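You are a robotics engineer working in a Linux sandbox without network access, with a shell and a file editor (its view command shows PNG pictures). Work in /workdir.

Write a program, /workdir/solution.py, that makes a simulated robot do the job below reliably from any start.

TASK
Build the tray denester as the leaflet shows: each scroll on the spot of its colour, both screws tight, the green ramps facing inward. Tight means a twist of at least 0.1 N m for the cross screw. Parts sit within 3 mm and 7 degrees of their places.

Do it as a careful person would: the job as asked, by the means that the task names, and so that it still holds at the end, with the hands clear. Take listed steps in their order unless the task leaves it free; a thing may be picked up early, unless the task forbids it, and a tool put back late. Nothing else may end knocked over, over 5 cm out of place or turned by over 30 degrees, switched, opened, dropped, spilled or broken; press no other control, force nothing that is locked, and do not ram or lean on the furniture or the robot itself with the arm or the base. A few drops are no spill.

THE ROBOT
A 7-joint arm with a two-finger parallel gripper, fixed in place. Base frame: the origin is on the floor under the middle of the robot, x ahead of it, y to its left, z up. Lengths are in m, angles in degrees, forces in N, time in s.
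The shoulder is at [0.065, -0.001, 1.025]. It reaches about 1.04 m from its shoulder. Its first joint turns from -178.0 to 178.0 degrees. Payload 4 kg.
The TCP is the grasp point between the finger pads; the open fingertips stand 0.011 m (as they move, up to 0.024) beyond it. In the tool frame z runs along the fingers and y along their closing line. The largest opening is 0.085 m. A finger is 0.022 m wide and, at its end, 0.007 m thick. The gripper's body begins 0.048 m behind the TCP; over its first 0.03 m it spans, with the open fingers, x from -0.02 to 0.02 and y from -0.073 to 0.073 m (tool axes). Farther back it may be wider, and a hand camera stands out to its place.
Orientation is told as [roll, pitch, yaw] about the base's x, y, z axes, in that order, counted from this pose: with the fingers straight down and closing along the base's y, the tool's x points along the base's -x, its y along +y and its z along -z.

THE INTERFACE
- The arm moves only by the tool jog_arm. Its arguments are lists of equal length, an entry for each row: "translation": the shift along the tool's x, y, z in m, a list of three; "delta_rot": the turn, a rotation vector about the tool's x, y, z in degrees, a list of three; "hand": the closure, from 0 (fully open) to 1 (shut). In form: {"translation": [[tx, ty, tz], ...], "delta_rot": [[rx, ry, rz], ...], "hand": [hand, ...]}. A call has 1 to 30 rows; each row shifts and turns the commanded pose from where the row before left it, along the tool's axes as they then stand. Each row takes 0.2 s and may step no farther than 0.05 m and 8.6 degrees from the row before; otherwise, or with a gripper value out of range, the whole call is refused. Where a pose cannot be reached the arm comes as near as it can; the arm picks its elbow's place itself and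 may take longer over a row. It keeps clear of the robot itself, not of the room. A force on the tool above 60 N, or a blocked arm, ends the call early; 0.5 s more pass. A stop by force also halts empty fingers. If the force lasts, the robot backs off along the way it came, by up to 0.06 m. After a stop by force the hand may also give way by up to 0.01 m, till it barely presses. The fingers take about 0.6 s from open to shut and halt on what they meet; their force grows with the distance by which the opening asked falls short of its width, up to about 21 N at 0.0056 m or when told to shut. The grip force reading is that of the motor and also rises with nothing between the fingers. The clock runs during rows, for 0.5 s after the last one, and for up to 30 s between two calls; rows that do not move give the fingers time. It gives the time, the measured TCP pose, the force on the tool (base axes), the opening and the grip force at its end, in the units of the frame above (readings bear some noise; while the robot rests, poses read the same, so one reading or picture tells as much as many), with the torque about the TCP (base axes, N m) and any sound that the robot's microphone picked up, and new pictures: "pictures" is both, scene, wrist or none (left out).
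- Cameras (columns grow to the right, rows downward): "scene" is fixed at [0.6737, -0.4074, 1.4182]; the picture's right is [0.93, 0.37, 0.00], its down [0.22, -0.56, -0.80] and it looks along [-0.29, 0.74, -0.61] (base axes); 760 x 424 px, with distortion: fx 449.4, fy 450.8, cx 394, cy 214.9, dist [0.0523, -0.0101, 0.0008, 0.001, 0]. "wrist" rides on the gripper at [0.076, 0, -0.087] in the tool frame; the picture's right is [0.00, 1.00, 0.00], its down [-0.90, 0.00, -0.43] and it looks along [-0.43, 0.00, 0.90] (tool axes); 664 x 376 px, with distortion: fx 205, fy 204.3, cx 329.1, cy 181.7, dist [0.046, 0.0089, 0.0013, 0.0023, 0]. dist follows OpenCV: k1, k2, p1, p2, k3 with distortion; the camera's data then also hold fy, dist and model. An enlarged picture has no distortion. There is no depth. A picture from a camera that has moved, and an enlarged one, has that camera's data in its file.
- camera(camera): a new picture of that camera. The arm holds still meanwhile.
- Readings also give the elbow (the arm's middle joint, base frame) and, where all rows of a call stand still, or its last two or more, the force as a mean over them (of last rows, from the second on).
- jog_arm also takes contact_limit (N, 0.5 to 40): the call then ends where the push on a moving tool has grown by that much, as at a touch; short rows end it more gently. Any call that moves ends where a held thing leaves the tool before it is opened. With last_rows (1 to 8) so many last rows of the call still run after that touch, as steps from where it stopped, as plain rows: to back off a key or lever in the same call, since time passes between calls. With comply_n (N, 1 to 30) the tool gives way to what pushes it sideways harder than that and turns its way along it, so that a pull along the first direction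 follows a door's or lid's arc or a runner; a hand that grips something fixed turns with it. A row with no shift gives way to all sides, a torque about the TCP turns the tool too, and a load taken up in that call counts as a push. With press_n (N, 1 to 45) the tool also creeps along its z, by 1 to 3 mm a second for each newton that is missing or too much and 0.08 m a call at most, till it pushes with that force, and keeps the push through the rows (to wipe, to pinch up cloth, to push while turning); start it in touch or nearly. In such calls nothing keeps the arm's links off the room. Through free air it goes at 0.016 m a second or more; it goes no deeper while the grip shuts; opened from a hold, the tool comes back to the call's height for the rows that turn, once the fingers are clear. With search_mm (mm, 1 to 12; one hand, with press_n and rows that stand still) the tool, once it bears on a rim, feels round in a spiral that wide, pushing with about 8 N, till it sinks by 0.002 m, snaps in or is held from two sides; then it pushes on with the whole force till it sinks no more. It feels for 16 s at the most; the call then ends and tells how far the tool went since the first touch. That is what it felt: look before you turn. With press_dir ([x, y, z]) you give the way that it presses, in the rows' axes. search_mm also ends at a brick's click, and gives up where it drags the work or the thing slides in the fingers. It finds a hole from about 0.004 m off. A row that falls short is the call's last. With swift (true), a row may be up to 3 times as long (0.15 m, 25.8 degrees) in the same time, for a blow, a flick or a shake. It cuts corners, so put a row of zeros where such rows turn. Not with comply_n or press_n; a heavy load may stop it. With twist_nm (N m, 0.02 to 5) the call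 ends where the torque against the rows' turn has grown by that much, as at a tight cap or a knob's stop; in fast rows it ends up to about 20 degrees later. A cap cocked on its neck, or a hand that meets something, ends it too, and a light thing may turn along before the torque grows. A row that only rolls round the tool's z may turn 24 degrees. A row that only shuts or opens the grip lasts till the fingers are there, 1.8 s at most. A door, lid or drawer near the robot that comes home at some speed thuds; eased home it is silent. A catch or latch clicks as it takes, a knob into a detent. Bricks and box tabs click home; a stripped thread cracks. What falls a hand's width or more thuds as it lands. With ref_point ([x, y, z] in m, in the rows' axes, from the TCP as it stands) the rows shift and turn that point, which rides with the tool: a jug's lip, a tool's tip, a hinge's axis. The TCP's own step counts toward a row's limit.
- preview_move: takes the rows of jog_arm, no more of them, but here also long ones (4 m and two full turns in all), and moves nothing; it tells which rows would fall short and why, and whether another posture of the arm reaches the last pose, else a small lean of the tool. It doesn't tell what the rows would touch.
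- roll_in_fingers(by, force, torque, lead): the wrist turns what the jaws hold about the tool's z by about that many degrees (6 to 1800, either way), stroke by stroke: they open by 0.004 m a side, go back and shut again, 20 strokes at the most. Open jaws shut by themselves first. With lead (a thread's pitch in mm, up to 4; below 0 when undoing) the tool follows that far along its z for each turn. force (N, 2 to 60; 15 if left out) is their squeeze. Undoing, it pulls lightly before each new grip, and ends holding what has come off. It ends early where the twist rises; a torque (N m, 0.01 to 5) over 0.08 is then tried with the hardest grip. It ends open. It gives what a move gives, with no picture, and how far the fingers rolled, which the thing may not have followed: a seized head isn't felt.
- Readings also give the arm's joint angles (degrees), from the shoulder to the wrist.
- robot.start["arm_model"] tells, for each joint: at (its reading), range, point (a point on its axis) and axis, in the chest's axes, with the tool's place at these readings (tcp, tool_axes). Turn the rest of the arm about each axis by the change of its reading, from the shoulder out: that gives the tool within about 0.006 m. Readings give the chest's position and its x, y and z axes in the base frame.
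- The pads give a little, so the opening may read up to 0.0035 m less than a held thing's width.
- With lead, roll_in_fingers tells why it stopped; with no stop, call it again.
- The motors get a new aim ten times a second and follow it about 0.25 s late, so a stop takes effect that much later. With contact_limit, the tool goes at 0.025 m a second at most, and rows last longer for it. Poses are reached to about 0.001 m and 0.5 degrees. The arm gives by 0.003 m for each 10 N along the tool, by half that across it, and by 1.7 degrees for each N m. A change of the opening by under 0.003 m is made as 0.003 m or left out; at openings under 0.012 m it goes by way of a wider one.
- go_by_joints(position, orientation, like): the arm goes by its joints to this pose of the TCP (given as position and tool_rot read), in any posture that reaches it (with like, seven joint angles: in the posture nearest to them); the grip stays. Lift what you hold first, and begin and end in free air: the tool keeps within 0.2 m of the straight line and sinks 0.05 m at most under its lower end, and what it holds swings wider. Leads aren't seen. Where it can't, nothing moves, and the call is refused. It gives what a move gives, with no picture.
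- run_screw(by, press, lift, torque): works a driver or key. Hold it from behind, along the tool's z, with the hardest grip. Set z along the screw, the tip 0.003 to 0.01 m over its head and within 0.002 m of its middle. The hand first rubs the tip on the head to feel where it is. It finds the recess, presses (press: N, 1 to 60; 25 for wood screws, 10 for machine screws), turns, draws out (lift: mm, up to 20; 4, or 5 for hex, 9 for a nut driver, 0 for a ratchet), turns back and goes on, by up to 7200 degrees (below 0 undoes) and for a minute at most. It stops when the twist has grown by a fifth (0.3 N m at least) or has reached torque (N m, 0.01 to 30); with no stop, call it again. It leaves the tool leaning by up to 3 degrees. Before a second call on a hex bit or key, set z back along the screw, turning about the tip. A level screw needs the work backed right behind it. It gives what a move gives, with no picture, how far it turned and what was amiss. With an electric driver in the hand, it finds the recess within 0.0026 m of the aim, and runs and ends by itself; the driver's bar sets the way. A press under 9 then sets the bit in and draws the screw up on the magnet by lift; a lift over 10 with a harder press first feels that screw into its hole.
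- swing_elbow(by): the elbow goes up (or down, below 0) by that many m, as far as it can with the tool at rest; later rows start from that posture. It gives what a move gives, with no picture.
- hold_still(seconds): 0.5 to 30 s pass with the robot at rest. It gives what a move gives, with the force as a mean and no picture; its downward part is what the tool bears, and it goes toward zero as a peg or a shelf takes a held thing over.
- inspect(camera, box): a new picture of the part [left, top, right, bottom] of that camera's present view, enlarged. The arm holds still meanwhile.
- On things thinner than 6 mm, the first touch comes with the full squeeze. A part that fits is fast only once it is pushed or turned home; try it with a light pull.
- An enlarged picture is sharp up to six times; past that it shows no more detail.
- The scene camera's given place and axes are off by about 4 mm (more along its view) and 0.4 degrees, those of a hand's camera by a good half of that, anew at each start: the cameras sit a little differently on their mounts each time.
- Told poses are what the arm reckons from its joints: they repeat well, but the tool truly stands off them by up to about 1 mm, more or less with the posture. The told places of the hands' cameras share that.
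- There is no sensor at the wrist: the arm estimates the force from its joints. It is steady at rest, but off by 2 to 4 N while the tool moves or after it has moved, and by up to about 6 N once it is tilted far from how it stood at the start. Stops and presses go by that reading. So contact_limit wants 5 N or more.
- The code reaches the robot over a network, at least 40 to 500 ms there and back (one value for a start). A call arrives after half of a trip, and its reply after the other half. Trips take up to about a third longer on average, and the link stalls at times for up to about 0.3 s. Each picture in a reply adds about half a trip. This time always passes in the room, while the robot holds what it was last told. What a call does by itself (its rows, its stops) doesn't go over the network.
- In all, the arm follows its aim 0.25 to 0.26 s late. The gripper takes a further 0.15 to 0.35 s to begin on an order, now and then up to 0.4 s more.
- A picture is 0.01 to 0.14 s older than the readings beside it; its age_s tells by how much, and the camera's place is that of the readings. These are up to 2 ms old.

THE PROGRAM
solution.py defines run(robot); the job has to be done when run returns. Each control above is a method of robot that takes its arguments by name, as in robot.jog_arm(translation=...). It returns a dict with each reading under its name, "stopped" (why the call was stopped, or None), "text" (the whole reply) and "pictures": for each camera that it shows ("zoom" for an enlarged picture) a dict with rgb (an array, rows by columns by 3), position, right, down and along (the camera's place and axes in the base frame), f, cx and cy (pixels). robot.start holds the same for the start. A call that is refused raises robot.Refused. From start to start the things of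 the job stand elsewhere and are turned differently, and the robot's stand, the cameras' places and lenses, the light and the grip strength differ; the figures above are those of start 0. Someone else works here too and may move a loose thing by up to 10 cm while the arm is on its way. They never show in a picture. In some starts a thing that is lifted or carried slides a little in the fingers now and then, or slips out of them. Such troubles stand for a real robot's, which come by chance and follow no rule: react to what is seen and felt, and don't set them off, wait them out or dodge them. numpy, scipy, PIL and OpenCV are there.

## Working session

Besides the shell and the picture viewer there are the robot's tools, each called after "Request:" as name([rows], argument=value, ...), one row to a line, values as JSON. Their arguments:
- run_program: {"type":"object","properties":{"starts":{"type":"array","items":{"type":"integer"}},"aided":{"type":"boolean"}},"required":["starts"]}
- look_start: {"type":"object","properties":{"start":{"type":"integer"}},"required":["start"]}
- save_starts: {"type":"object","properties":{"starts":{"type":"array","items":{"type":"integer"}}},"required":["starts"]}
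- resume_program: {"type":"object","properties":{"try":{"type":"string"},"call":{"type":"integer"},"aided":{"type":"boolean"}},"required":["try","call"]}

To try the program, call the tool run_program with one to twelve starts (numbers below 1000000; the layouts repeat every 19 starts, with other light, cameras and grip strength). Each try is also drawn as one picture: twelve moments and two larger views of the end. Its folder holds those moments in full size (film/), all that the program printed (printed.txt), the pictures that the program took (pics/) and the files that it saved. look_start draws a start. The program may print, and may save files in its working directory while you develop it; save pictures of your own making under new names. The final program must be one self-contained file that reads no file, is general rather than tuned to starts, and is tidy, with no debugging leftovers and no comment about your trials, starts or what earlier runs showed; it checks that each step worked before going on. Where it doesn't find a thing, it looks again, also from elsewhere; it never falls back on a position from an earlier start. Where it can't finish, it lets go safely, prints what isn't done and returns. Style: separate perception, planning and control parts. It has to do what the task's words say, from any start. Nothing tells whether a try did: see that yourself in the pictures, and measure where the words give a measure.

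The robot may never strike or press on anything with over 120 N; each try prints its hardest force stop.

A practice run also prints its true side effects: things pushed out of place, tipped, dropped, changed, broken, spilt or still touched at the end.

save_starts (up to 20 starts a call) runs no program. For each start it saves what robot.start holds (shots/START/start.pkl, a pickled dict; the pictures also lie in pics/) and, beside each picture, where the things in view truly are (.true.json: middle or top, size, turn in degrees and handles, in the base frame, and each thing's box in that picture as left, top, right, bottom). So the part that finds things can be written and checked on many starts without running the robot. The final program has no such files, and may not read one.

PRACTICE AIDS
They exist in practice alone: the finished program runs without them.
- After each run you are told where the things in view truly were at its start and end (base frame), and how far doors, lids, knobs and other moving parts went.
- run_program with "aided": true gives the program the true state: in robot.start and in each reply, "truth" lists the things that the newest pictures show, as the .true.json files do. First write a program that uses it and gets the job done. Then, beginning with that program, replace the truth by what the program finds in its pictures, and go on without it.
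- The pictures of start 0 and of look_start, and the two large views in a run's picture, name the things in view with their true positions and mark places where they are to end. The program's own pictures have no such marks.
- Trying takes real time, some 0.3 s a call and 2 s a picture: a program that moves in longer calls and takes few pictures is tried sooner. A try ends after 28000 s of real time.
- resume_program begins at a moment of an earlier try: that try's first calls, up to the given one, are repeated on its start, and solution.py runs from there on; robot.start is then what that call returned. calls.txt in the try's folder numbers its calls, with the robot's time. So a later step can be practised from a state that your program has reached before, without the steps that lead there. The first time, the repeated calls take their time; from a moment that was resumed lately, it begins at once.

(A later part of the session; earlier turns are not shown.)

Request:
run_program(starts=[52,53,54,55,56,57,58,59,60,61,62,63], aided=true)

```text
start 52: the program ran to its end; ended at 1080 s after 507 calls; force stops 0; side effects: none; picture: runs/032_start52/film.png
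truly, at the start (base frame, m): blue scroll middle [0.012, 0.61, 0.784], turned -41.0 degrees; blue scroll middle [0.161, 0.48, 0.784], turned -41.0 degrees; yellow scroll middle [0.062, 0.567, 0.784], turned -41.0 degrees; yellow scroll middle [0.111, 0.523, 0.784], turned -41.0 degrees; guide rod middle [0.058, 0.663, 0.813], turned -41.0 degrees; guide rod middle [0.108, 0.619, 0.813], turned -41.0 degrees; guide rod middle [0.157, 0.576, 0.813], turned -41.0 degrees; guide rod middle [0.207, 0.532, 0.813], turned -41.0 degrees; bearing bar middle [0.498, 0.127, 0.772], turned -45.0 degrees; end guide middle [0.613, 0.109, 0.795], turned -45.0 degrees; bearing bar middle [0.595, 0.029, 0.772], turned -45.0 degrees; end guide middle [0.663, 0.06, 0.795], turned -45.0 degrees; top frame middle [0.258, 0.702, 0.757], turned -38.0 degrees; cross screw middle [0.525, 0.198, 0.771], turned -45.0 degrees; cross screw middle [0.564, 0.159, 0.771], turned -45.0 degrees; parts board middle [0.109, 0.571, 0.75], turned -41.0 degrees
truly, at the end (base frame, m): blue scroll middle [0.347, 0.418, 0.794], turned -44.0 degrees; blue scroll middle [0.494, 0.452, 0.794], turned -45.0 degrees; yellow scroll middle [0.403, 0.361, 0.794], turned -45.0 degrees; yellow scroll middle [0.438, 0.509, 0.794], turned -45.0 degrees; guide rod middle [0.108, 0.619, 0.813], turned -41.0 degrees; guide rod middle [0.157, 0.576, 0.813], turned -41.0 degrees; guide rod middle [0.207, 0.532, 0.813], turned -41.0 degrees; bearing bar middle [0.466, 0.481, 0.81], turned 134.0 degrees; end guide middle [0.613, 0.109, 0.795], turned -45.0 degrees; bearing bar middle [0.375, 0.389, 0.81], turned 135.0 degrees; end guide middle [0.663, 0.06, 0.795], turned -45.0 degrees; top frame middle [0.258,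 0.702, 0.757], turned -38.0 degrees; cross screwdriver middle [0.614, 0.232, 0.755], turned 136.0 degrees; parts board middle [0.571, 0.103, 0.758], turned -45.0 degrees; leaflet middle [0.638, 0.59, 0.873], turned -49.0 degrees
The driver: it sits askew in the fingers.
The driver: it sits askew in the fingers.
The driver: it sits askew in the fingers.
The driver: it sits askew in the fingers.
The driver: it sits askew in the fingers.
Not finished: the driver gave too much trouble. Not in place: end guide, end guide, guide rod, guide rod, guide rod, guide rod, top frame. Screws not tight: 1.
real 1312 s, robot 1080 s, placed 8, pictures 127

start 53: the program ran to its end; ended at 1648 s after 531 calls; force stops 0; side effects: none; picture: runs/032_start53/film.png
truly, at the start (base frame, m): blue scroll middle [0.068, 0.63, 0.784], turned -36.0 degrees; blue scroll middle [0.228, 0.513, 0.784], turned -36.0 degrees; yellow scroll middle [0.121, 0.591, 0.784], turned -36.0 degrees; yellow scroll middle [0.174, 0.552, 0.784], turned -36.0 degrees; guide rod middle [0.11, 0.687, 0.813], turned -36.0 degrees; guide rod middle [0.163, 0.647, 0.813], turned -36.0 degrees; guide rod middle [0.216, 0.608, 0.813], turned -36.0 degrees; guide rod middle [0.269, 0.569, 0.813], turned -36.0 degrees; bearing bar middle [0.567, 0.189, 0.772], turned -53.0 degrees; end guide middle [0.679, 0.156, 0.795], turned -53.0 degrees; bearing bar middle [0.65, 0.079, 0.772], turned -53.0 degrees; end guide middle [0.722, 0.1, 0.795], turned -53.0 degrees; top frame middle [0.338, 0.704, 0.757], turned -43.0 degrees; cross screw middle [0.604, 0.256, 0.771], turned -53.0 degrees; cross screw middle [0.637, 0.212, 0.771], turned -53.0 degrees; parts board middle [0.169,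 0.6, 0.75], turned -36.0 degrees
truly, at the end (base frame, m): yellow scroll middle [0.475, 0.361, 0.794], turned -45.0 degrees; guide rod middle [0.11, 0.687, 0.813], turned -36.0 degrees; guide rod middle [0.163, 0.647, 0.813], turned -36.0 degrees; guide rod middle [0.216, 0.608, 0.813], turned -36.0 degrees; guide rod middle [0.269, 0.569, 0.813], turned -36.0 degrees; end guide middle [0.68, 0.155, 0.795], turned -53.0 degrees; end guide middle [0.722, 0.099, 0.795], turned -53.0 degrees; top frame middle [0.338, 0.704, 0.757], turned -43.0 degrees; cross screwdriver middle [0.704, 0.288, 0.755], turned 140.0 degrees; parts board middle [0.637, 0.154, 0.758], turned -53.0 degrees; leaflet middle [0.733, 0.523, 0.873], turned -57.0 degrees
Not finished: the driver gave too much trouble. Not in place: end guide, end guide, guide rod, guide rod, guide rod, guide rod, top frame. Screws not tight: 2.
real 1802 s, robot 1647 s, placed 8, pictures 163

start 54: the program ran to its end; ended at 1567 s after 565 calls; force stops 0; side effects: none; picture: runs/032_start54/film.png
truly, at the start (base frame, m): blue scroll middle [0.07, 0.64, 0.784], turned -39.0 degrees; blue scroll middle [0.225, 0.516, 0.784], turned -39.0 degrees; yellow scroll middle [0.122, 0.599, 0.784], turned -39.0 degrees; yellow scroll middle [0.173, 0.557, 0.784], turned -39.0 degrees; guide rod middle [0.114, 0.695, 0.813], turned -39.0 degrees; guide rod middle [0.166, 0.653, 0.813], turned -39.0 degrees; guide rod middle [0.217, 0.612, 0.813], turned -39.0 degrees; guide rod middle [0.268, 0.571, 0.813], turned -39.0 degrees; bearing bar middle [0.532, 0.188, 0.772], turned -49.0 degrees; end guide middle [0.647, 0.164, 0.795], turned -49.0 degrees; bearing bar middle [0.623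, 0.085, 0.772], turned -49.0 degrees; end guide middle [0.693, 0.111, 0.795], turned -49.0 degrees; top frame middle [0.331, 0.761, 0.757], turned -28.0 degrees; parts board middle [0.169, 0.605, 0.75], turned -39.0 degrees
truly, at the end (base frame, m): blue scroll middle [0.383, 0.454, 0.794], turned -44.0 degrees; blue scroll middle [0.53, 0.488, 0.794], turned -45.0 degrees; yellow scroll middle [0.439, 0.397, 0.794], turned -44.0 degrees; yellow scroll middle [0.473, 0.544, 0.794], turned -45.0 degrees; guide rod middle [0.114, 0.695, 0.813], turned -39.0 degrees; guide rod middle [0.166, 0.653, 0.813], turned -39.0 degrees; guide rod middle [0.217, 0.612, 0.813], turned -39.0 degrees; guide rod middle [0.268, 0.571, 0.813], turned -39.0 degrees; bearing bar middle [0.502, 0.516, 0.81], turned 134.0 degrees; end guide middle [0.647, 0.164, 0.795], turned -49.0 degrees; bearing bar middle [0.41, 0.425, 0.81], turned 135.0 degrees; end guide middle [0.693, 0.111, 0.795], turned -49.0 degrees; top frame middle [0.331, 0.761, 0.757], turned -28.0 degrees; cross screw middle [0.501, 0.515, 0.809], turned 96.0 degrees; cross screw middle [0.411, 0.425, 0.812], turned 125.0 degrees; cross screwdriver middle [0.201, 0.55, 0.772], turned 133.0 degrees
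The bearing bar: it has slipped from the fingers.
The driver: it sits askew in the fingers.
The driver: it has shifted in the fingers.
The driver: it sits askew in the fingers.
The driver: it has shifted in the fingers.
The driver: it sits askew in the fingers.
The driver: it has shifted in the fingers.
The driver: it sits askew in the fingers.
Not finished: the driver gave too much trouble. Not in place: end guide, end guide, guide rod, guide rod, guide rod, guide rod, top frame. Screws not tight: 1.
real 1909 s, robot 1567 s, placed 8, pictures 155

start 55: the program ran to its end; ended at 1304 s after 525 calls; force stops 0; side effects: none; picture: runs/032_start55/film.png
truly, at the start (base frame, m): blue scroll middle [0.083, 0.569, 0.784], turned -44.0 degrees; blue scroll middle [0.227, 0.432, 0.784], turned -44.0 degrees; yellow scroll middle [0.131, 0.523, 0.784], turned -44.0 degrees; yellow scroll middle [0.179, 0.478, 0.784], turned -44.0 degrees; guide rod middle [0.132, 0.619, 0.813], turned -44.0 degrees; guide rod middle [0.179, 0.574, 0.813], turned -44.0 degrees; guide rod middle [0.227, 0.528, 0.813], turned -44.0 degrees; guide rod middle [0.275, 0.483, 0.813], turned -44.0 degrees; bearing bar middle [0.559, 0.077, 0.772], turned -49.0 degrees; end guide middle [0.674, 0.051, 0.795], turned -49.0 degrees; bearing bar middle [0.649, -0.028, 0.772], turned -49.0 degrees; end guide middle [0.719, -0.002, 0.795], turned -49.0 degrees; top frame middle [0.397, 0.665, 0.757], turned -15.0 degrees; cross screw middle [0.592, 0.146, 0.771], turned -49.0 degrees; parts board middle [0.631, 0.047, 0.758], turned -49.0 degrees
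truly, at the end (base frame, m): blue scroll middle [0.418, 0.347, 0.794], turned -45.0 degrees; blue scroll middle [0.565, 0.382, 0.794], turned -45.0 degrees; yellow scroll middle [0.475, 0.291, 0.794], turned -45.0 degrees; yellow scroll middle [0.508, 0.438, 0.794], turned -45.0 degrees; guide rod middle [0.132, 0.619, 0.813], turned -44.0 degrees; guide rod middle [0.179, 0.574, 0.813], turned -44.0 degrees; guide rod middle [0.227, 0.528, 0.813], turned -44.0 degrees; guide rod middle [0.275, 0.483, 0.813], turned -44.0 degrees; bearing bar middle [0.537, 0.41, 0.81], turned -46.0 degrees; end guide middle [0.674, 0.051, 0.795], turned -49.0 degrees; bearing bar middle [0.446, 0.319, 0.81], turned -45.0 degrees; end guide middle [0.719, -0.002, 0.795], turned -49.0 degrees; top frame middle [0.397, 0.665, 0.757], turned -15.0 degrees; cross screwdriver middle [0.732, 0.127, 0.755], turned 132.0 degrees; parts board middle [0.631, 0.047, 0.758], turned -49.0 degrees; leaflet middle [0.764, 0.47, 0.873], turned -47.0 degrees
The driver: it sits askew in the fingers.
The driver: it sits askew in the fingers.
The driver: it has shifted in the fingers.
The driver: it sits askew in the fingers.
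The driver: it has shifted in the fingers.
The driver: it sits askew in the fingers.
Not finished: the driver gave too much trouble. Not in place: end guide, end guide, guide rod, guide rod, guide rod, guide rod, top frame. Screws not tight: 1.
real 1523 s, robot 1304 s, placed 8, pictures 133

start 56: the program ran to its end; ended at 1718 s after 750 calls; force stops 0; side effects: none; picture: runs/032_start56/film.png
truly, at the start (base frame, m): blue scroll middle [0.095, 0.636, 0.784], turned -51.0 degrees; blue scroll middle [0.22, 0.483, 0.784], turned -51.0 degrees; yellow scroll middle [0.136, 0.585, 0.784], turned -51.0 degrees; yellow scroll middle [0.178, 0.534, 0.784], turned -51.0 degrees; guide rod middle [0.149, 0.68, 0.813], turned -51.0 degrees; guide rod middle [0.191, 0.629, 0.813], turned -51.0 degrees; guide rod middle [0.232, 0.578, 0.813], turned -51.0 degrees; guide rod middle [0.274, 0.527, 0.813], turned -51.0 degrees; bearing bar middle [0.576, 0.137, 0.772], turned -33.0 degrees; end guide middle [0.693, 0.144, 0.795], turned -33.0 degrees; bearing bar middle [0.691, 0.061, 0.772], turned -33.0 degrees; end guide middle [0.751, 0.105, 0.795], turned -33.0 degrees; top frame middle [0.335, 0.728, 0.757], turned -56.0 degrees; cross screw middle [0.588, 0.212, 0.771], turned -33.0 degrees; cross screw middle [0.634, 0.182, 0.771], turned -33.0 degrees
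truly, at the end (base frame, m): blue scroll middle [0.419, 0.418, 0.794], turned -45.0 degrees; blue scroll middle [0.565, 0.452, 0.794], turned -45.0 degrees; yellow scroll middle [0.475, 0.362, 0.794], turned -44.0 degrees; yellow scroll middle [0.509, 0.509, 0.794], turned -45.0 degrees; guide rod middle [0.397, 0.453, 0.841], turned -45.0 degrees; guide rod middle [0.51, 0.34, 0.841], turned -37.0 degrees; guide rod middle [0.473, 0.53, 0.841], turned -45.0 degrees; guide rod middle [0.586, 0.416, 0.841], turned -45.0 degrees; bearing bar middle [0.537, 0.48, 0.81], turned 134.0 degrees; end guide middle [0.435, 0.492, 0.805], turned 135.0 degrees; bearing bar middle [0.447, 0.39, 0.81], turned 134.0 degrees; end guide middle [0.548, 0.378, 0.805], turned -45.0 degrees; top frame middle [0.491, 0.435, 0.899], turned 135.0 degrees; cross screw middle [0.446, 0.39, 0.809], turned 145.0 degrees; leaflet middle [0.768, 0.534, 0.873], turned -52.0 degrees; parts board middle [0.184, 0.581, 0.75], turned -51.0 degrees
The driver: it sits askew in the fingers.
The driver: it has shifted in the fingers.
The driver: it sits askew in the fingers.
The driver: it has shifted in the fingers.
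The driver: it sits askew in the fingers.
The driver: it has shifted in the fingers.
The driver isn't back in its place.
real 2014 s, robot 1718 s, placed 15, pictures 187

start 57: the program ran to its end; ended at 1716 s after 720 calls; force stops 0; side effects: none; picture: runs/032_start57/film.png
truly, at the start (base frame, m): blue scroll middle [0.107, 0.606, 0.784], turned -45.0 degrees; blue scroll middle [0.248, 0.467, 0.784], turned -45.0 degrees; yellow scroll middle [0.154, 0.56, 0.784], turned -45.0 degrees; yellow scroll middle [0.201, 0.513, 0.784], turned -45.0 degrees; guide rod middle [0.156, 0.656, 0.813], turned -45.0 degrees; guide rod middle [0.203, 0.61, 0.813], turned -45.0 degrees; guide rod middle [0.25, 0.563, 0.813], turned -45.0 degrees; guide rod middle [0.297, 0.517, 0.813], turned -45.0 degrees; bearing bar middle [0.547, 0.17, 0.772], turned -51.0 degrees; end guide middle [0.66, 0.141, 0.795], turned -51.0 degrees; bearing bar middle [0.634, 0.063, 0.772], turned -51.0 degrees; end guide middle [0.704, 0.087, 0.795], turned -51.0 degrees; top frame middle [0.32, 0.682, 0.757], turned -53.0 degrees; cross screw middle [0.581, 0.238, 0.771], turned -51.0 degrees; cross screw middle [0.616, 0.196, 0.771], turned -51.0 degrees; parts board middle [0.202, 0.561, 0.75], turned -45.0 degrees
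truly, at the end (base frame, m): blue scroll middle [0.418, 0.418, 0.794], turned -45.0 degrees; blue scroll middle [0.565, 0.452, 0.794], turned -45.0 degrees; yellow scroll middle [0.474, 0.361, 0.794], turned -45.0 degrees; yellow scroll middle [0.508, 0.509, 0.794], turned -45.0 degrees; guide rod middle [0.397, 0.453, 0.841], turned -44.0 degrees; guide rod middle [0.51, 0.34, 0.841], turned -45.0 degrees; guide rod middle [0.473, 0.53, 0.841], turned -45.0 degrees; guide rod middle [0.586, 0.416, 0.841], turned -45.0 degrees; bearing bar middle [0.537, 0.48, 0.81], turned 135.0 degrees; end guide middle [0.435, 0.491, 0.805], turned 135.0 degrees; bearing bar middle [0.446, 0.39, 0.81], turned 134.0 degrees; end guide middle [0.548, 0.379, 0.805], turned -45.0 degrees; top frame middle [0.491, 0.435, 0.899], turned -45.0 degrees; cross screw middle [0.537, 0.48, 0.809], turned 107.0 degrees; cross screw middle [0.446, 0.39, 0.809], turned 100.0 degrees; leaflet middle [0.642, 0.652, 0.873], turned -43.0 degrees
The driver: it isn't where it was.
The driver: it sits askew in the fingers.
The driver: it has shifted in the fingers.
The driver: it sits askew in the fingers.
The driver: it has slipped from the fingers.
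real 2000 s, robot 1716 s, placed 15, pictures 187

start 58: the program ran to its end; ended at 1406 s after 450 calls; force stops 1, the hardest at 60 N; side effects: none; picture: runs/032_start58/film.png
truly, at the start (base frame, m): blue scroll middle [0.486, 0.501, 0.784], turned -86.0 degrees; blue scroll middle [0.499, 0.303, 0.784], turned -86.0 degrees; yellow scroll middle [0.49, 0.435, 0.784], turned -86.0 degrees; yellow scroll middle [0.495, 0.369, 0.784], turned -86.0 degrees; guide rod middle [0.556, 0.506, 0.813], turned -86.0 degrees; guide rod middle [0.56, 0.44, 0.813], turned -86.0 degrees; guide rod middle [0.564, 0.374, 0.813], turned -86.0 degrees; guide rod middle [0.569, 0.308, 0.813], turned -86.0 degrees; bearing bar middle [0.523, -0.224, 0.772], turned -87.0 degrees; end guide middle [0.597, -0.315, 0.795], turned -87.0 degrees; bearing bar middle [0.529, -0.362, 0.772], turned -87.0 degrees; end guide middle [0.601, -0.385, 0.795], turned -87.0 degrees; top frame middle [0.753, 0.37, 0.757], turned -105.0 degrees; cross screw middle [0.591, -0.19, 0.771], turned -87.0 degrees; cross screw middle [0.594, -0.245, 0.771], turned -87.0 degrees; parts board middle [0.527, 0.405, 0.75], turned -86.0 degrees
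truly, at the end (base frame, m): blue scroll middle [0.591, 0.1, 0.794], turned -88.0 degrees; blue scroll middle [0.719, 0.02, 0.794], turned -90.0 degrees; yellow scroll middle [0.591, 0.02, 0.794], turned -90.0 degrees; yellow scroll middle [0.719, 0.1, 0.794], turned -90.0 degrees; guide rod middle [0.556, 0.506, 0.813], turned -86.0 degrees; guide rod middle [0.56, 0.44, 0.813], turned -86.0 degrees; guide rod middle [0.564, 0.374, 0.813], turned -86.0 degrees; guide rod middle [0.569, 0.308, 0.813], turned -86.0 degrees; bearing bar middle [0.72, 0.06, 0.81], turned 90.0 degrees; end guide middle [0.597, -0.315, 0.795], turned -87.0 degrees; bearing bar middle [0.591, 0.061, 0.81], turned 90.0 degrees; end guide middle [0.601, -0.385, 0.795], turned -87.0 degrees; top frame middle [0.753, 0.37, 0.757], turned -105.0 degrees; cross screwdriver middle [0.731, -0.274, 0.752], turned 59.0 degrees; parts board middle [0.561, -0.291, 0.758], turned -87.0 degrees; leaflet middle [0.918, 0.009, 0.873], turned -90.0 degrees
The driver: it sits askew in the fingers.
The driver: it has shifted in the fingers.
The driver: it has slipped from the fingers.
The driver: it sits askew in the fingers.
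The driver: it has slipped from the fingers.
The driver: it can't go back to its holder as it is held.
The driver: it sits askew in the fingers.
Not finished: the driver gave too much trouble. Not in place: end guide, end guide, guide rod, guide rod, guide rod, guide rod, top frame. Screws not tight: 2.
real 1511 s, robot 1405 s, placed 8, pictures 132

start 59: the program ran to its end; ended at 2242 s after 833 calls; force stops 0; side effects: none; picture: runs/032_start59/film.png
truly, at the start (base frame, m): blue scroll middle [0.027, 0.59, 0.784], turned -44.0 degrees; blue scroll middle [0.169, 0.452, 0.784], turned -44.0 degrees; yellow scroll middle [0.074, 0.544, 0.784], turned -44.0 degrees; yellow scroll middle [0.121, 0.498, 0.784], turned -44.0 degrees; guide rod middle [0.075, 0.64, 0.813], turned -44.0 degrees; guide rod middle [0.123, 0.594, 0.813], turned -44.0 degrees; guide rod middle [0.17, 0.548, 0.813], turned -44.0 degrees; guide rod middle [0.217, 0.502, 0.813], turned -44.0 degrees; bearing bar middle [0.496, 0.123, 0.772], turned -44.0 degrees; end guide middle [0.612, 0.108, 0.795], turned -44.0 degrees; bearing bar middle [0.594, 0.027, 0.772], turned -44.0 degrees; end guide middle [0.662, 0.059, 0.795], turned -44.0 degrees; top frame middle [0.317, 0.626, 0.757], turned -50.0 degrees; cross screw middle [0.523, 0.195, 0.771], turned -44.0 degrees; cross screw middle [0.562, 0.157, 0.771], turned -44.0 degrees; parts board middle [0.122, 0.546, 0.75], turned -44.0 degrees
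truly, at the end (base frame, m): blue scroll middle [0.383, 0.383, 0.794], turned -45.0 degrees; blue scroll middle [0.529, 0.417, 0.794], turned -44.0 degrees; yellow scroll middle [0.439, 0.326, 0.794], turned -45.0 degrees; yellow scroll middle [0.473, 0.474, 0.794], turned -45.0 degrees; guide rod middle [0.361, 0.418, 0.841], turned -38.0 degrees; guide rod middle [0.475, 0.305, 0.841], turned -45.0 degrees; guide rod middle [0.438, 0.494, 0.841], turned -45.0 degrees; guide rod middle [0.551, 0.381, 0.841], turned -45.0 degrees; bearing bar middle [0.502, 0.445, 0.81], turned 133.0 degrees; end guide middle [0.4, 0.456, 0.805], turned 135.0 degrees; bearing bar middle [0.411, 0.355, 0.81], turned 133.0 degrees; end guide middle [0.513, 0.343, 0.805], turned -45.0 degrees; top frame middle [0.456, 0.4, 0.899], turned -45.0 degrees; cross screw middle [0.501, 0.445, 0.809], turned 91.0 degrees; cross screw middle [0.411, 0.354, 0.809], turned 145.0 degrees; leaflet middle [0.629, 0.639, 0.873], turned -53.0 degrees
The blue scroll: it isn't where it was.
The driver: it sits askew in the fingers.
The driver: it sits askew in the fingers.
The driver: it has shifted in the fingers.
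The driver: it sits askew in the fingers.
The driver: it has shifted in the fingers.
The driver: it has shifted in the fingers.
The driver isn't back in its place.
real 2478 s, robot 2242 s, placed 15, pictures 199

start 60: the program ran to its end; ended at 1636 s after 688 calls; force stops 0; side effects: none; picture: runs/032_start60/film.png
truly, at the start (base frame, m): blue scroll middle [0.047, 0.47, 0.784], turned -53.0 degrees; blue scroll middle [0.166, 0.312, 0.784], turned -53.0 degrees; yellow scroll middle [0.086, 0.417, 0.784], turned -53.0 degrees; yellow scroll middle [0.126, 0.365, 0.784], turned -53.0 degrees; guide rod middle [0.102, 0.512, 0.813], turned -53.0 degrees; guide rod middle [0.142, 0.46, 0.813], turned -53.0 degrees; guide rod middle [0.182, 0.407, 0.813], turned -53.0 degrees; guide rod middle [0.222, 0.354, 0.813], turned -53.0 degrees; bearing bar middle [0.486, 0.045, 0.772], turned -56.0 degrees; end guide middle [0.596, 0.006, 0.795], turned -56.0 degrees; bearing bar middle [0.563, -0.07, 0.772], turned -56.0 degrees; end guide middle [0.635, -0.052, 0.795], turned -56.0 degrees; top frame middle [0.265, 0.581, 0.757], turned -17.0 degrees; cross screw middle [0.527, 0.11, 0.771], turned -56.0 degrees; cross screw middle [0.557, 0.064, 0.771], turned -56.0 degrees; leaflet middle [0.63, 0.367, 0.873], turned -44.0 degrees
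truly, at the end (base frame, m): blue scroll middle [0.347, 0.276, 0.794], turned -45.0 degrees; blue scroll middle [0.495, 0.311, 0.794], turned -45.0 degrees; yellow scroll middle [0.404, 0.22, 0.794], turned -45.0 degrees; yellow scroll middle [0.439, 0.367, 0.794], turned -45.0 degrees; guide rod middle [0.326, 0.312, 0.841], turned -45.0 degrees; guide rod middle [0.439, 0.199, 0.841], turned -52.0 degrees; guide rod middle [0.402, 0.388, 0.84], turned -45.0 degrees; guide rod middle [0.515, 0.275, 0.841], turned -48.0 degrees; bearing bar middle [0.467, 0.339, 0.81], turned -46.0 degrees; end guide middle [0.364, 0.35, 0.805], turned 135.0 degrees; bearing bar middle [0.376, 0.248, 0.81], turned -45.0 degrees; end guide middle [0.477, 0.237, 0.805], turned -45.0 degrees; top frame middle [0.421, 0.294, 0.899], turned -45.0 degrees; cross screw middle [0.466, 0.339, 0.809], turned 98.0 degrees; cross screw middle [0.375, 0.248, 0.809], turned 158.0 degrees; leaflet middle [0.63, 0.367, 0.873], turned -44.0 degrees
The driver: it sits askew in the fingers.
The driver: it sits askew in the fingers.
The driver: it sits askew in the fingers.
real 1861 s, robot 1636 s, placed 15, pictures 172

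start 61: the program ran to its end; ended at 1218 s after 469 calls; force stops 0; side effects: none; picture: runs/032_start61/film.png
truly, at the start (base frame, m): blue scroll middle [0.039, 0.559, 0.784], turned -45.0 degrees; blue scroll middle [0.178, 0.418, 0.784], turned -45.0 degrees; yellow scroll middle [0.086, 0.512, 0.784], turned -45.0 degrees; yellow scroll middle [0.132, 0.465, 0.784], turned -45.0 degrees; guide rod middle [0.089, 0.608, 0.813], turned -45.0 degrees; guide rod middle [0.135, 0.561, 0.813], turned -45.0 degrees; guide rod middle [0.182, 0.514, 0.813], turned -45.0 degrees; guide rod middle [0.228, 0.467, 0.813], turned -45.0 degrees; bearing bar middle [0.492, 0.113, 0.772], turned -57.0 degrees; end guide middle [0.602, 0.073, 0.795], turned -57.0 degrees; bearing bar middle [0.568, -0.003, 0.772], turned -57.0 degrees; end guide middle [0.641, 0.014, 0.795], turned -57.0 degrees; top frame middle [0.286, 0.59, 0.757], turned -44.0 degrees; cross screw middle [0.534, 0.177, 0.771], turned -57.0 degrees; cross screw middle [0.564, 0.131, 0.771], turned -57.0 degrees; parts board middle [0.134, 0.513, 0.75], turned -45.0 degrees
truly, at the end (base frame, m): blue scroll middle [0.347, 0.347, 0.794], turned -45.0 degrees; blue scroll middle [0.494, 0.382, 0.794], turned -45.0 degrees; yellow scroll middle [0.404, 0.291, 0.794], turned -45.0 degrees; yellow scroll middle [0.437, 0.438, 0.794], turned -44.0 degrees; guide rod middle [0.089, 0.608, 0.813], turned -45.0 degrees; guide rod middle [0.135, 0.561, 0.813], turned -45.0 degrees; guide rod middle [0.182, 0.514, 0.813], turned -45.0 degrees; guide rod middle [0.228, 0.467, 0.813], turned -45.0 degrees; bearing bar middle [0.466, 0.411, 0.81], turned 135.0 degrees; end guide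 middle [0.602, 0.072, 0.795], turned -57.0 degrees; bearing bar middle [0.375, 0.32, 0.81], turned 135.0 degrees; end guide middle [0.641, 0.014, 0.795], turned -57.0 degrees; top frame middle [0.286, 0.59, 0.757], turned -44.0 degrees; cross screwdriver middle [0.363, 0.426, 0.805], turned -48.0 degrees; hoop rest middle [0.286, 0.59, 0.746], turned -44.0 degrees; parts board middle [0.134, 0.513, 0.75], turned -45.0 degrees
The cross screw: it has slipped from the fingers.
The driver: it sits askew in the fingers.
The driver: it has shifted in the fingers.
The driver: it sits askew in the fingers.
The driver: it sits askew in the fingers.
The driver: it has shifted in the fingers.
The driver: it sits askew in the fingers.
The driver: it has shifted in the fingers.
Not finished: the driver gave too much trouble. Not in place: end guide, end guide, guide rod, guide rod, guide rod, guide rod, top frame. Screws not tight: 2.
real 1354 s, robot 1218 s, placed 8, pictures 136

start 62: the program ran to its end; ended at 1977 s after 747 calls; force stops 0; side effects: none; picture: runs/032_start62/film.png
truly, at the start (base frame, m): blue scroll middle [0.071, 0.495, 0.784], turned -47.0 degrees; blue scroll middle [0.207, 0.35, 0.784], turned -47.0 degrees; yellow scroll middle [0.116, 0.446, 0.784], turned -47.0 degrees; yellow scroll middle [0.161, 0.398, 0.784], turned -47.0 degrees; guide rod middle [0.122, 0.543, 0.813], turned -47.0 degrees; guide rod middle [0.167, 0.495, 0.813], turned -47.0 degrees; guide rod middle [0.212, 0.446, 0.813], turned -47.0 degrees; guide rod middle [0.257, 0.398, 0.813], turned -47.0 degrees; bearing bar middle [0.565, 0.024, 0.772], turned -52.0 degrees; end guide middle [0.678, -0.007, 0.795], turned -52.0 degrees;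 bearing bar middle [0.65, -0.084, 0.772], turned -52.0 degrees; end guide middle [0.721, -0.062, 0.795], turned -52.0 degrees; top frame middle [0.352, 0.501, 0.757], turned -41.0 degrees; cross screw middle [0.601, 0.092, 0.771], turned -52.0 degrees; cross screw middle [0.635, 0.049, 0.771], turned -52.0 degrees; leaflet middle [0.704, 0.443, 0.873], turned -46.0 degrees
truly, at the end (base frame, m): blue scroll middle [0.418, 0.276, 0.794], turned -45.0 degrees; blue scroll middle [0.565, 0.31, 0.794], turned -43.0 degrees; yellow scroll middle [0.475, 0.22, 0.794], turned -45.0 degrees; yellow scroll middle [0.508, 0.367, 0.794], turned -45.0 degrees; guide rod middle [0.397, 0.312, 0.841], turned -39.0 degrees; guide rod middle [0.51, 0.199, 0.841], turned -45.0 degrees; guide rod middle [0.473, 0.388, 0.841], turned -45.0 degrees; guide rod middle [0.586, 0.275, 0.841], turned -40.0 degrees; bearing bar middle [0.537, 0.338, 0.81], turned -46.0 degrees; end guide middle [0.435, 0.35, 0.805], turned 135.0 degrees; bearing bar middle [0.447, 0.248, 0.81], turned -46.0 degrees; end guide middle [0.549, 0.237, 0.805], turned -45.0 degrees; top frame middle [0.491, 0.293, 0.899], turned 135.0 degrees; cross screw middle [0.537, 0.339, 0.809], turned 144.0 degrees; cross screw middle [0.446, 0.248, 0.809], turned 153.0 degrees; leaflet middle [0.704, 0.443, 0.873], turned -46.0 degrees
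The yellow scroll: it doesn't go in.
The driver: it sits askew in the fingers.
The driver: it sits askew in the fingers.
The driver: it has shifted in the fingers.
The driver: it has shifted in the fingers.
real 2202 s, robot 1976 s, placed 15, pictures 195

start 63: the program ran to its end; ended at 1305 s after 533 calls; force stops 0; side effects: none; picture: runs/032_start63/film.png
truly, at the start (base frame, m): blue scroll middle [0.022, 0.592, 0.784], turned -44.0 degrees; blue scroll middle [0.165, 0.455, 0.784], turned -44.0 degrees; yellow scroll middle [0.07, 0.547, 0.784], turned -44.0 degrees; yellow scroll middle [0.118, 0.501, 0.784], turned -44.0 degrees; guide rod middle [0.071, 0.643, 0.813], turned -44.0 degrees; guide rod middle [0.119, 0.597, 0.813], turned -44.0 degrees; guide rod middle [0.166, 0.551, 0.813], turned -44.0 degrees; guide rod middle [0.214, 0.506, 0.813], turned -44.0 degrees; bearing bar middle [0.48, 0.193, 0.772], turned -50.0 degrees; end guide middle [0.594, 0.166, 0.795], turned -50.0 degrees; bearing bar middle [0.569, 0.087, 0.772], turned -50.0 degrees; end guide middle [0.64, 0.113, 0.795], turned -50.0 degrees; top frame middle [0.237, 0.701, 0.757], turned -17.0 degrees; cross screw middle [0.514, 0.262, 0.771], turned -50.0 degrees; cross screw middle [0.549, 0.22, 0.771], turned -50.0 degrees; parts board middle [0.118, 0.549, 0.75], turned -44.0 degrees
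truly, at the end (base frame, m): blue scroll middle [0.347, 0.419, 0.794], turned -45.0 degrees; blue scroll middle [0.494, 0.452, 0.794], turned -45.0 degrees; yellow scroll middle [0.404, 0.362, 0.794], turned -45.0 degrees; yellow scroll middle [0.438, 0.509, 0.794], turned -45.0 degrees; guide rod middle [0.166, 0.551, 0.813], turned -44.0 degrees; guide rod middle [0.214, 0.506, 0.813], turned -44.0 degrees; bearing bar middle [0.466, 0.48, 0.81], turned 134.0 degrees; end guide middle [0.595, 0.166, 0.795], turned -50.0 degrees; bearing bar middle [0.375, 0.39, 0.81], turned 135.0 degrees; end guide middle [0.64, 0.113, 0.795], turned -50.0 degrees; top frame middle [0.237, 0.701, 0.757], turned -17.0 degrees; cross screwdriver middle [0.658, 0.34, 0.755], turned 124.0 degrees; parts board middle [0.552, 0.163, 0.758], turned -50.0 degrees; leaflet middle [0.653, 0.653, 0.873], turned -50.0 degrees
The driver: it sits askew in the fingers.
The driver: it sits askew in the fingers.
The driver: it sits askew in the fingers.
The driver: it has shifted in the fingers.
The driver: it sits askew in the fingers.
The driver: it has shifted in the fingers.
Not finished: the driver gave too much trouble. Not in place: end guide, end guide, guide rod, guide rod, guide rod, guide rod, top frame. Screws not tight: 1.
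real 1565 s, robot 1305 s, placed 8, pictures 135
```

```bash
cd /workdir; for s in 52 55 60 63; do echo "## $s"; grep -n -E "look_at_tip|held .*driver|>>" runs/032_start$s/log.txt | cut -c1-150 | head -24; done
```

```text
## 52
246:   held bring driver pic 78 sup 0.62 d [-0.3, 0.6, -0.5, 0.0, 0.0, 0.6] at [539.8, 309.5, 754.4]
249:   held bring driver pic 79 sup 0.68 d [-0.1, 0.7, -0.6, 0.0, 0.0, 0.9] at [580.2, 294.2, 758.0]
251:   held bring driver pic 80 sup 0.62 d [-0.2, 0.7, -0.6, 0.0, 0.0, 0.8] at [541.9, 398.1, 801.7]
259:   fit look_at_tip BIT pic 81 sup 0.94 d [0.4, -0.4, -0.0, -0.0, 0.0, 0.0] at [479.0, 467.5, 829.0]
262:   fit look_at_tip BIT pic 82 sup 0.97 d [1.4, 0.0, 0.0, 0.0, 0.0, -0.0] at [479.7, 466.9, 814.7]
286:   fit look_at_tip BIT pic 83 sup 0.66 d [3.1, -6.0, -0.0, -0.0, 0.0, 0.0] at [476.3, 460.9, 829.9]
287:>> The driver: it sits askew in the fingers.
295:   held bring driver pic 84 sup 0.37 d [0.5, 0.4, -0.5, -0.0, -0.0, -0.2] at [387.5, 471.3, 834.1]
297:   held bring driver pic 85 sup 0.43 d [1.1, 0.4, -0.7, 0.0, -0.0, -0.2] at [494.7, 412.9, 804.3]
315:   held bring driver pic 89 sup 0.57 d [0.1, -0.1, -0.7, -0.0, 0.0, -0.2] at [542.2, 304.3, 754.3]
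318:   held bring driver pic 90 sup 0.69 d [0.2, -0.2, -0.7, -0.0, 0.0, 0.2] at [579.6, 290.2, 759.0]
320:   held bring driver pic 91 sup 0.65 d [0.2, -0.1, -0.9, -0.0, 0.0, 0.1] at [542.8, 396.6, 800.2]
328:   fit look_at_tip BIT pic 92 sup 0.66 d [0.8, -6.2, -0.0, -0.0, -0.0, 0.0] at [474.8, 463.2, 828.4]
329:>> The driver: it sits askew in the fingers.
337:   held bring driver pic 93 sup 0.60 d [-0.2, -0.3, -1.7, -0.0, 0.0, -0.2] at [385.7, 468.2, 835.1]
339:   held bring driver pic 94 sup 0.61 d [-0.3, -0.3, -1.6, -0.0, 0.0, -0.3] at [495.6, 411.3, 805.3]
358:   held bring driver pic 98 sup 0.62 d [-0.0, -0.2, -0.4, 0.0, 0.0, 0.2] at [542.8, 304.5, 753.4]
361:   held bring driver pic 99 sup 0.74 d [0.2, -0.3, -0.7, -0.0, -0.0, -0.0] at [577.8, 285.3, 760.2]
363:   held bring driver pic 100 sup 0.73 d [0.4, -0.3, -0.9, -0.0, 0.0, 0.0] at [539.2, 398.0, 802.5]
372:   fit look_at_tip BIT pic 101 sup 0.84 d [-0.5, 0.5, -0.0, -0.0, 0.0, 0.0] at [477.9, 468.9, 829.3]
375:   fit look_at_tip BIT pic 102 sup 0.97 d [2.8, 0.0, -0.0, 0.0, 0.0, 0.0] at [480.3, 465.7, 814.7]
421:   fit look_at_tip BIT pic 103 sup 0.59 d [-0.4, 6.5, -0.0, -0.0, -0.0, -0.0] at [393.4, 382.2, 830.2]
424:   fit look_at_tip BIT pic 104 sup 0.72 d [1.7, 6.5, -0.0, -0.0, -0.0, -0.0] at [395.0, 380.4, 814.7]
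425:>> The driver: it sits askew in the fingers.
## 55
265:   held bring driver pic 80 sup 0.62 d [-0.3, -0.4, -0.9, -0.0, 0.0, 0.1] at [664.2, 207.5, 754.2]
267:   held bring driver pic 81 sup 0.57 d [-0.2, -0.4, -0.9, -0.0, 0.0, 0.2] at [513.4, 165.8, 770.6]
269:   held bring driver pic 82 sup 0.66 d [-0.2, -0.4, -0.9, -0.0, 0.0, 0.3] at [531.5, 249.9, 808.6]
277:   fit look_at_tip BIT pic 83 sup 0.91 d [0.7, -0.0, -0.0, 0.0, -0.0, 0.0] at [550.6, 395.3, 828.3]
280:   fit look_at_tip BIT pic 84 sup 0.96 d [1.4, 0.0, -0.0, 0.0, 0.0, 0.0] at [550.5, 395.3, 814.7]
305:   fit look_at_tip BIT pic 85 sup 0.83 d [-1.5, -0.0, -0.0, 0.0, -0.0, 0.0] at [548.3, 397.2, 829.7]
308:   fit look_at_tip BIT pic 86 sup 0.95 d [1.6, 0.0, -0.0, 0.0, 0.0, 0.0] at [550.8, 395.7, 814.7]
343:   fit look_at_tip BIT pic 87 sup 0.72 d [4.5, 6.4, -0.0, -0.0, -0.0, -0.0] at [467.6, 306.9, 828.9]
344:>> The driver: it sits askew in the fingers.
352:   held bring driver pic 88 sup 0.34 d [0.3, -0.6, -0.8, -0.0, -0.0, 0.1] at [455.9, 397.1, 834.4]
354:   held bring driver pic 89 sup 0.35 d [-0.2, -0.2, -0.6, 0.0, -0.0, 0.6] at [561.0, 335.0, 800.2]
372:   held bring driver pic 93 sup 0.64 d [0.1, -0.3, -0.8, -0.0, 0.0, -0.0] at [666.0, 202.5, 754.2]
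375:   held bring driver pic 94 sup 0.63 d [-0.1, -0.4, -0.5, -0.0, 0.0, 0.6] at [517.5, 179.3, 771.7]
377:   held bring driver pic 95 sup 0.69 d [0.1, -0.4, -0.9, -0.0, 0.0, 0.4] at [538.0, 268.3, 800.5]
386:   fit look_at_tip BIT pic 96 sup 0.85 d [1.9, -0.0, -0.0, 0.0, 0.0, 0.0] at [461.3, 304.4, 829.0]
389:   fit look_at_tip BIT pic 97 sup 0.87 d [6.9, 0.3, 0.0, -0.0, -0.0, -0.0] at [463.9, 301.7, 814.7]
413:   fit look_at_tip BIT pic 98 sup 0.74 d [-5.2, -6.2, -0.0, -0.0, 0.0, 0.0] at [450.6, 304.5, 829.1]
414:>> The driver: it sits askew in the fingers.
422:   held bring driver pic 99 sup 0.40 d [3.8, -0.9, -1.4, -0.0, 3.0, 0.0] at [445.0, 407.0, 833.3]
424:   held bring driver pic 100 sup 0.45 d [3.9, -0.9, -1.4, -0.0, 2.6, -0.1] at [558.5, 346.0, 804.7]
425:>> The driver: it has shifted in the fingers.
460:   held bring driver pic 111 sup 0.69 d [1.5, 0.3, -2.7, -0.0, 1.5, 0.3] at [685.4, 181.1, 750.3]
462:   held bring driver pic 112 sup 0.69 d [0.0, -0.0, -0.0, -0.0, -0.0, 0.1] at [520.9, 167.6, 772.6]
464:   held bring driver pic 113 sup 0.65 d [-0.2, -0.0, 0.2, 0.0, -0.0, 0.0] at [536.1, 271.7, 797.2]
## 60
250:   held bring driver pic 78 sup 0.59 d [0.1, 0.4, -0.6, 0.0, 0.0, 0.3] at [528.2, 217.0, 754.1]
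252:   held bring driver pic 79 sup 0.64 d [0.1, 0.3, -0.5, 0.0, 0.0, 0.5] at [458.7, 127.2, 792.6]
254:   held bring driver pic 80 sup 0.66 d [0.3, 0.4, -0.8, 0.0, 0.0, 0.5] at [516.0, 124.0, 781.2]
256:   held bring driver pic 81 sup 0.70 d [0.2, 0.4, -0.8, 0.0, 0.0, 0.6] at [538.2, 254.6, 803.0]
265:   fit look_at_tip BIT pic 82 sup 0.98 d [0.5, -0.4, -0.0, -0.0, 0.0, 0.0] at [478.7, 325.3, 828.4]
268:   fit look_at_tip BIT pic 83 sup 0.97 d [1.4, 0.0, 0.0, 0.0, 0.0, -0.0] at [479.5, 325.2, 814.8]
292:   fit look_at_tip BIT pic 84 sup 0.83 d [-1.6, -0.1, -0.0, -0.0, -0.0, 0.0] at [477.6, 327.1, 830.3]
295:   fit look_at_tip BIT pic 85 sup 0.98 d [1.8, -0.0, 0.0, 0.0, -0.0, -0.0] at [480.3, 324.7, 814.8]
343:   fit look_at_tip BIT pic 86 sup 0.95 d [0.1, 0.2, 0.0, -0.0, -0.0, -0.0] at [389.1, 235.0, 830.5]
346:   fit look_at_tip BIT pic 87 sup 0.97 d [-0.1, 0.0, 0.0, 0.0, 0.0, -0.0] at [388.8, 234.8, 814.8]
370:   fit look_at_tip BIT pic 88 sup 0.69 d [5.1, -6.1, -0.0, -0.0, -0.0, 0.0] at [385.8, 227.6, 829.5]
371:>> The driver: it sits askew in the fingers.
379:   held bring driver pic 89 sup 0.41 d [0.5, -0.5, -0.3, -0.0, -0.0, -0.1] at [385.6, 327.7, 834.3]
381:   held bring driver pic 90 sup 0.50 d [0.5, -0.4, -0.5, -0.0, -0.0, -0.2] at [493.5, 271.1, 804.8]
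400:   held bring driver pic 94 sup 0.62 d [1.5, 1.0, -0.9, 0.0, -0.0, -0.1] at [531.6, 213.1, 754.0]
402:   held bring driver pic 95 sup 0.60 d [1.3, 0.8, -0.4, 0.0, 0.0, 0.2] at [462.8, 127.2, 790.7]
404:   held bring driver pic 96 sup 0.64 d [1.2, 0.9, -0.5, 0.0, 0.0, 0.2] at [533.6, 142.5, 778.8]
406:   held bring driver pic 97 sup 0.66 d [1.4, 0.9, -0.6, 0.0, -0.0, 0.1] at [537.5, 261.2, 805.1]
415:   fit look_at_tip BIT pic 98 sup 0.69 d [0.4, -5.6, -0.0, -0.0, 0.0, -0.0] at [382.8, 231.2, 828.5]
416:>> The driver: it sits askew in the fingers.
424:   held bring driver pic 99 sup 0.46 d [-0.7, 0.3, -1.6, 0.0, -0.0, -0.0] at [385.9, 327.0, 834.6]
426:   held bring driver pic 100 sup 0.52 d [-0.7, 0.4, -1.8, 0.0, -0.0, -0.0] at [496.2, 268.8, 805.7]
445:   held bring driver pic 104 sup 0.58 d [0.3, 0.3, -0.9, 0.0, 0.0, 0.1] at [530.7, 213.6, 753.7]
448:   held bring driver pic 105 sup 0.71 d [0.3, 0.3, -0.8, 0.0, 0.0, 0.4] at [531.2, 140.0, 780.1]
## 63
240:   held bring driver pic 75 sup 0.71 d [0.5, 0.1, -0.8, 0.0, 0.0, 0.0] at [589.8, 441.4, 754.9]
243:   held bring driver pic 76 sup 0.72 d [0.5, -0.0, -0.7, 0.0, 0.0, 0.2] at [545.7, 313.2, 759.8]
245:   held bring driver pic 77 sup 0.66 d [0.6, 0.1, -0.8, 0.0, 0.0, 0.1] at [539.9, 399.6, 802.7]
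253:   fit look_at_tip BIT pic 78 sup 0.84 d [-1.9, -0.0, -0.0, -0.0, 0.0, 0.0] at [477.1, 468.9, 828.9]
256:   fit look_at_tip BIT pic 79 sup 0.65 d [9.8, 6.3, -0.0, -0.0, -0.0, -0.0] at [490.3, 465.9, 815.1]
257:>> The driver: it sits askew in the fingers.
265:   held bring driver pic 80 sup 0.46 d [-1.4, -0.2, -1.9, 0.0, 0.0, 0.2] at [386.4, 467.7, 834.9]
267:   held bring driver pic 81 sup 0.48 d [-1.4, -0.3, -1.9, -0.0, 0.0, -0.1] at [494.1, 411.5, 802.3]
300:   held bring driver pic 92 sup 0.72 d [0.2, 0.4, -0.8, 0.0, 0.0, 0.2] at [589.9, 442.4, 754.6]
303:   held bring driver pic 93 sup 0.71 d [0.1, 0.4, -0.6, 0.0, 0.0, 0.3] at [545.8, 313.4, 760.4]
305:   held bring driver pic 94 sup 0.67 d [0.2, 0.4, -0.7, 0.0, 0.0, 0.3] at [536.7, 401.2, 804.3]
313:   fit look_at_tip BIT pic 95 sup 0.66 d [4.6, 6.3, -0.0, 0.0, -0.0, -0.0] at [485.5, 469.8, 829.4]
314:>> The driver: it sits askew in the fingers.
322:   held bring driver pic 96 sup 0.44 d [-1.8, 0.0, -1.7, 0.0, 0.0, 0.1] at [386.4, 468.5, 832.5]
324:   held bring driver pic 97 sup 0.48 d [-1.8, 0.1, -1.7, 0.0, 0.0, -0.0] at [495.1, 411.0, 803.9]
356:   held bring driver pic 108 sup 0.57 d [1.2, 0.3, -3.9, 0.0, 0.6, 0.0] at [588.1, 442.8, 754.0]
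359:   held bring driver pic 109 sup 0.71 d [0.7, -0.2, -0.4, -0.0, 0.0, -0.2] at [543.6, 315.9, 760.6]
361:   held bring driver pic 110 sup 0.70 d [0.7, -0.1, -0.5, -0.0, 0.0, -0.2] at [536.5, 402.9, 805.2]
369:   fit look_at_tip BIT pic 111 sup 0.83 d [2.3, 0.0, -0.0, -0.0, -0.0, -0.0] at [479.4, 465.9, 828.5]
372:   fit look_at_tip BIT pic 112 sup 0.96 d [0.4, 0.0, -0.0, 0.0, -0.0, 0.0] at [479.2, 466.7, 815.1]
396:   fit look_at_tip BIT pic 113 sup 0.77 d [5.0, 6.5, -0.0, -0.0, -0.0, 0.0] at [486.3, 469.6, 829.6]
397:>> The driver: it sits askew in the fingers.
405:   held bring driver pic 114 sup 0.50 d [5.0, -0.6, -4.8, -0.0, 1.9, 0.1] at [382.0, 471.4, 839.1]
406:>> The driver: it has shifted in the fingers.
```

```bash
cd /workdir; for s in 40 41 45 46 49; do echo "## $s"; grep -n -E "look_at_tip" runs/031_start$s/log.txt | cut -c1-150 | head -6; done; diff <(sed -n '/def look_at_tip/,/def survey/p' src_031/f_job.py) <(sed -n '/def look_at_tip/,/def survey/p' src/f_job.py)
```

```text
## 40
241:   fit look_at_tip BIT pic 59 sup 0.94 d [-0.1, -0.5, -0.0, -0.0, 0.0, 0.0] at [514.2, 431.7, 828.2]
244:   fit look_at_tip BIT pic 60 sup 0.97 d [1.2, 0.0, -0.0, 0.0, 0.0, 0.0] at [515.5, 431.2, 815.0]
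268:   fit look_at_tip BIT pic 61 sup 0.83 d [-2.0, 0.1, -0.0, 0.0, -0.0, 0.0] at [513.0, 434.5, 829.5]
271:   fit look_at_tip BIT pic 62 sup 0.97 d [1.9, 0.0, -0.0, 0.0, 0.0, 0.0] at [514.7, 432.4, 815.0]
328:   fit look_at_tip BIT pic 63 sup 0.91 d [1.7, 0.3, 0.0, 0.0, -0.0, -0.0] at [515.1, 431.4, 828.9]
331:   fit look_at_tip BIT pic 64 sup 0.97 d [-0.6, -0.0, -0.0, 0.0, 0.0, 0.0] at [513.9, 432.5, 815.0]
## 41
206:   fit look_at_tip BIT pic 47 sup 0.78 d [5.4, 1.0, -0.0, 0.0, -0.0, 0.0] at [483.2, 322.1, 830.0]
209:   fit look_at_tip BIT pic 48 sup 0.96 d [1.6, -0.0, 0.0, 0.0, -0.0, -0.0] at [479.3, 324.2, 814.8]
234:   fit look_at_tip BIT pic 49 sup 0.91 d [0.1, 0.1, 0.0, 0.0, -0.0, -0.0] at [479.1, 327.4, 829.5]
237:   fit look_at_tip BIT pic 50 sup 0.96 d [-0.1, -0.0, -0.0, 0.0, -0.0, -0.0] at [478.4, 327.4, 814.8]
270:   fit look_at_tip BIT pic 51 sup 0.91 d [-0.2, 0.1, -0.0, 0.0, -0.0, 0.0] at [387.4, 237.0, 829.1]
273:   fit look_at_tip BIT pic 52 sup 0.95 d [-0.1, 0.0, -0.0, 0.0, 0.0, 0.0] at [388.9, 235.5, 814.8]
## 45
202:   fit look_at_tip BIT pic 47 sup 0.84 d [-0.8, -0.2, -0.0, 0.0, 0.0, 0.0] at [513.7, 361.9, 828.8]
205:   fit look_at_tip BIT pic 48 sup 0.97 d [3.0, 0.0, -0.0, -0.0, 0.0, 0.0] at [516.5, 359.2, 814.8]
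229:   fit look_at_tip BIT pic 49 sup 0.82 d [-0.0, 0.5, -0.0, 0.0, -0.0, 0.0] at [513.8, 362.3, 829.6]
232:   fit look_at_tip BIT pic 50 sup 0.94 d [0.7, -0.0, -0.0, 0.0, 0.0, 0.0] at [514.2, 361.9, 814.8]
270:   fit look_at_tip BIT pic 51 sup 0.83 d [-1.8, 0.1, -0.0, 0.0, 0.0, 0.0] at [423.0, 271.4, 828.5]
273:   fit look_at_tip BIT pic 52 sup 0.94 d [1.5, -0.0, -0.0, 0.0, 0.0, 0.0] at [425.3, 270.0, 814.8]
## 46
202:   fit look_at_tip BIT pic 47 sup 0.96 d [0.0, 0.5, -0.0, 0.0, 0.0, 0.0] at [619.7, 396.5, 828.5]
205:   fit look_at_tip BIT pic 48 sup 0.97 d [1.9, 0.0, -0.0, 0.0, 0.0, 0.0] at [621.4, 394.7, 814.8]
230:   fit look_at_tip BIT pic 49 sup 0.97 d [0.3, 0.2, 0.0, 0.0, 0.0, 0.0] at [620.5, 397.0, 830.4]
233:   fit look_at_tip BIT pic 50 sup 0.97 d [0.0, 0.0, -0.0, 0.0, 0.0, 0.0] at [620.2, 397.9, 814.8]
258:   fit look_at_tip BIT pic 51 sup 0.84 d [-1.9, 0.0, -0.0, 0.0, 0.0, 0.0] at [617.1, 398.0, 830.8]
261:   fit look_at_tip BIT pic 52 sup 0.96 d [2.0, 0.0, -0.0, 0.0, 0.0, 0.0] at [620.7, 394.6, 814.8]
## 49
277:   fit look_at_tip BIT pic 68 sup 0.93 d [-2.2, 0.7, -0.0, -0.0, -0.0, 0.0] at [582.7, 435.5, 829.9]
280:   fit look_at_tip BIT pic 69 sup 0.93 d [2.4, 0.0, -0.0, 0.0, 0.0, 0.0] at [584.8, 431.1, 815.0]
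304:   fit look_at_tip BIT pic 70 sup 0.82 d [-1.4, -0.1, -0.0, 0.0, -0.0, 0.0] at [583.8, 431.5, 830.0]
307:   fit look_at_tip BIT pic 71 sup 0.95 d [1.3, -0.1, -0.0, -0.0, -0.0, 0.0] at [585.1, 432.0, 815.0]
359:   fit look_at_tip BIT pic 72 sup 0.86 d [2.8, 0.0, 0.0, 0.0, -0.0, -0.0] at [494.5, 339.8, 829.8]
362:   fit look_at_tip BIT pic 73 sup 0.94 d [-2.8, 0.1, -0.0, -0.0, -0.0, 0.0] at [491.6, 344.1, 815.0]
5c5
<         search = span(14, 0.5), span(2, 0.5), [0], [0], [0], [0]
---
>         search = span(14, 0.5), span(10, 0.5), [0], [0], [0], [0]
7c7,10
<         return view, (inverse(self.arm.pose) @ pose)[:3, 3] if support > 0.6 else tip
---
>         tip = (inverse(self.arm.pose) @ pose)[:3, 3] if support > 0.6 else tip
>         if abs(tip[1]) > 5:
>             raise Trouble("it sits askew in the fingers")
>         return view, tip
```

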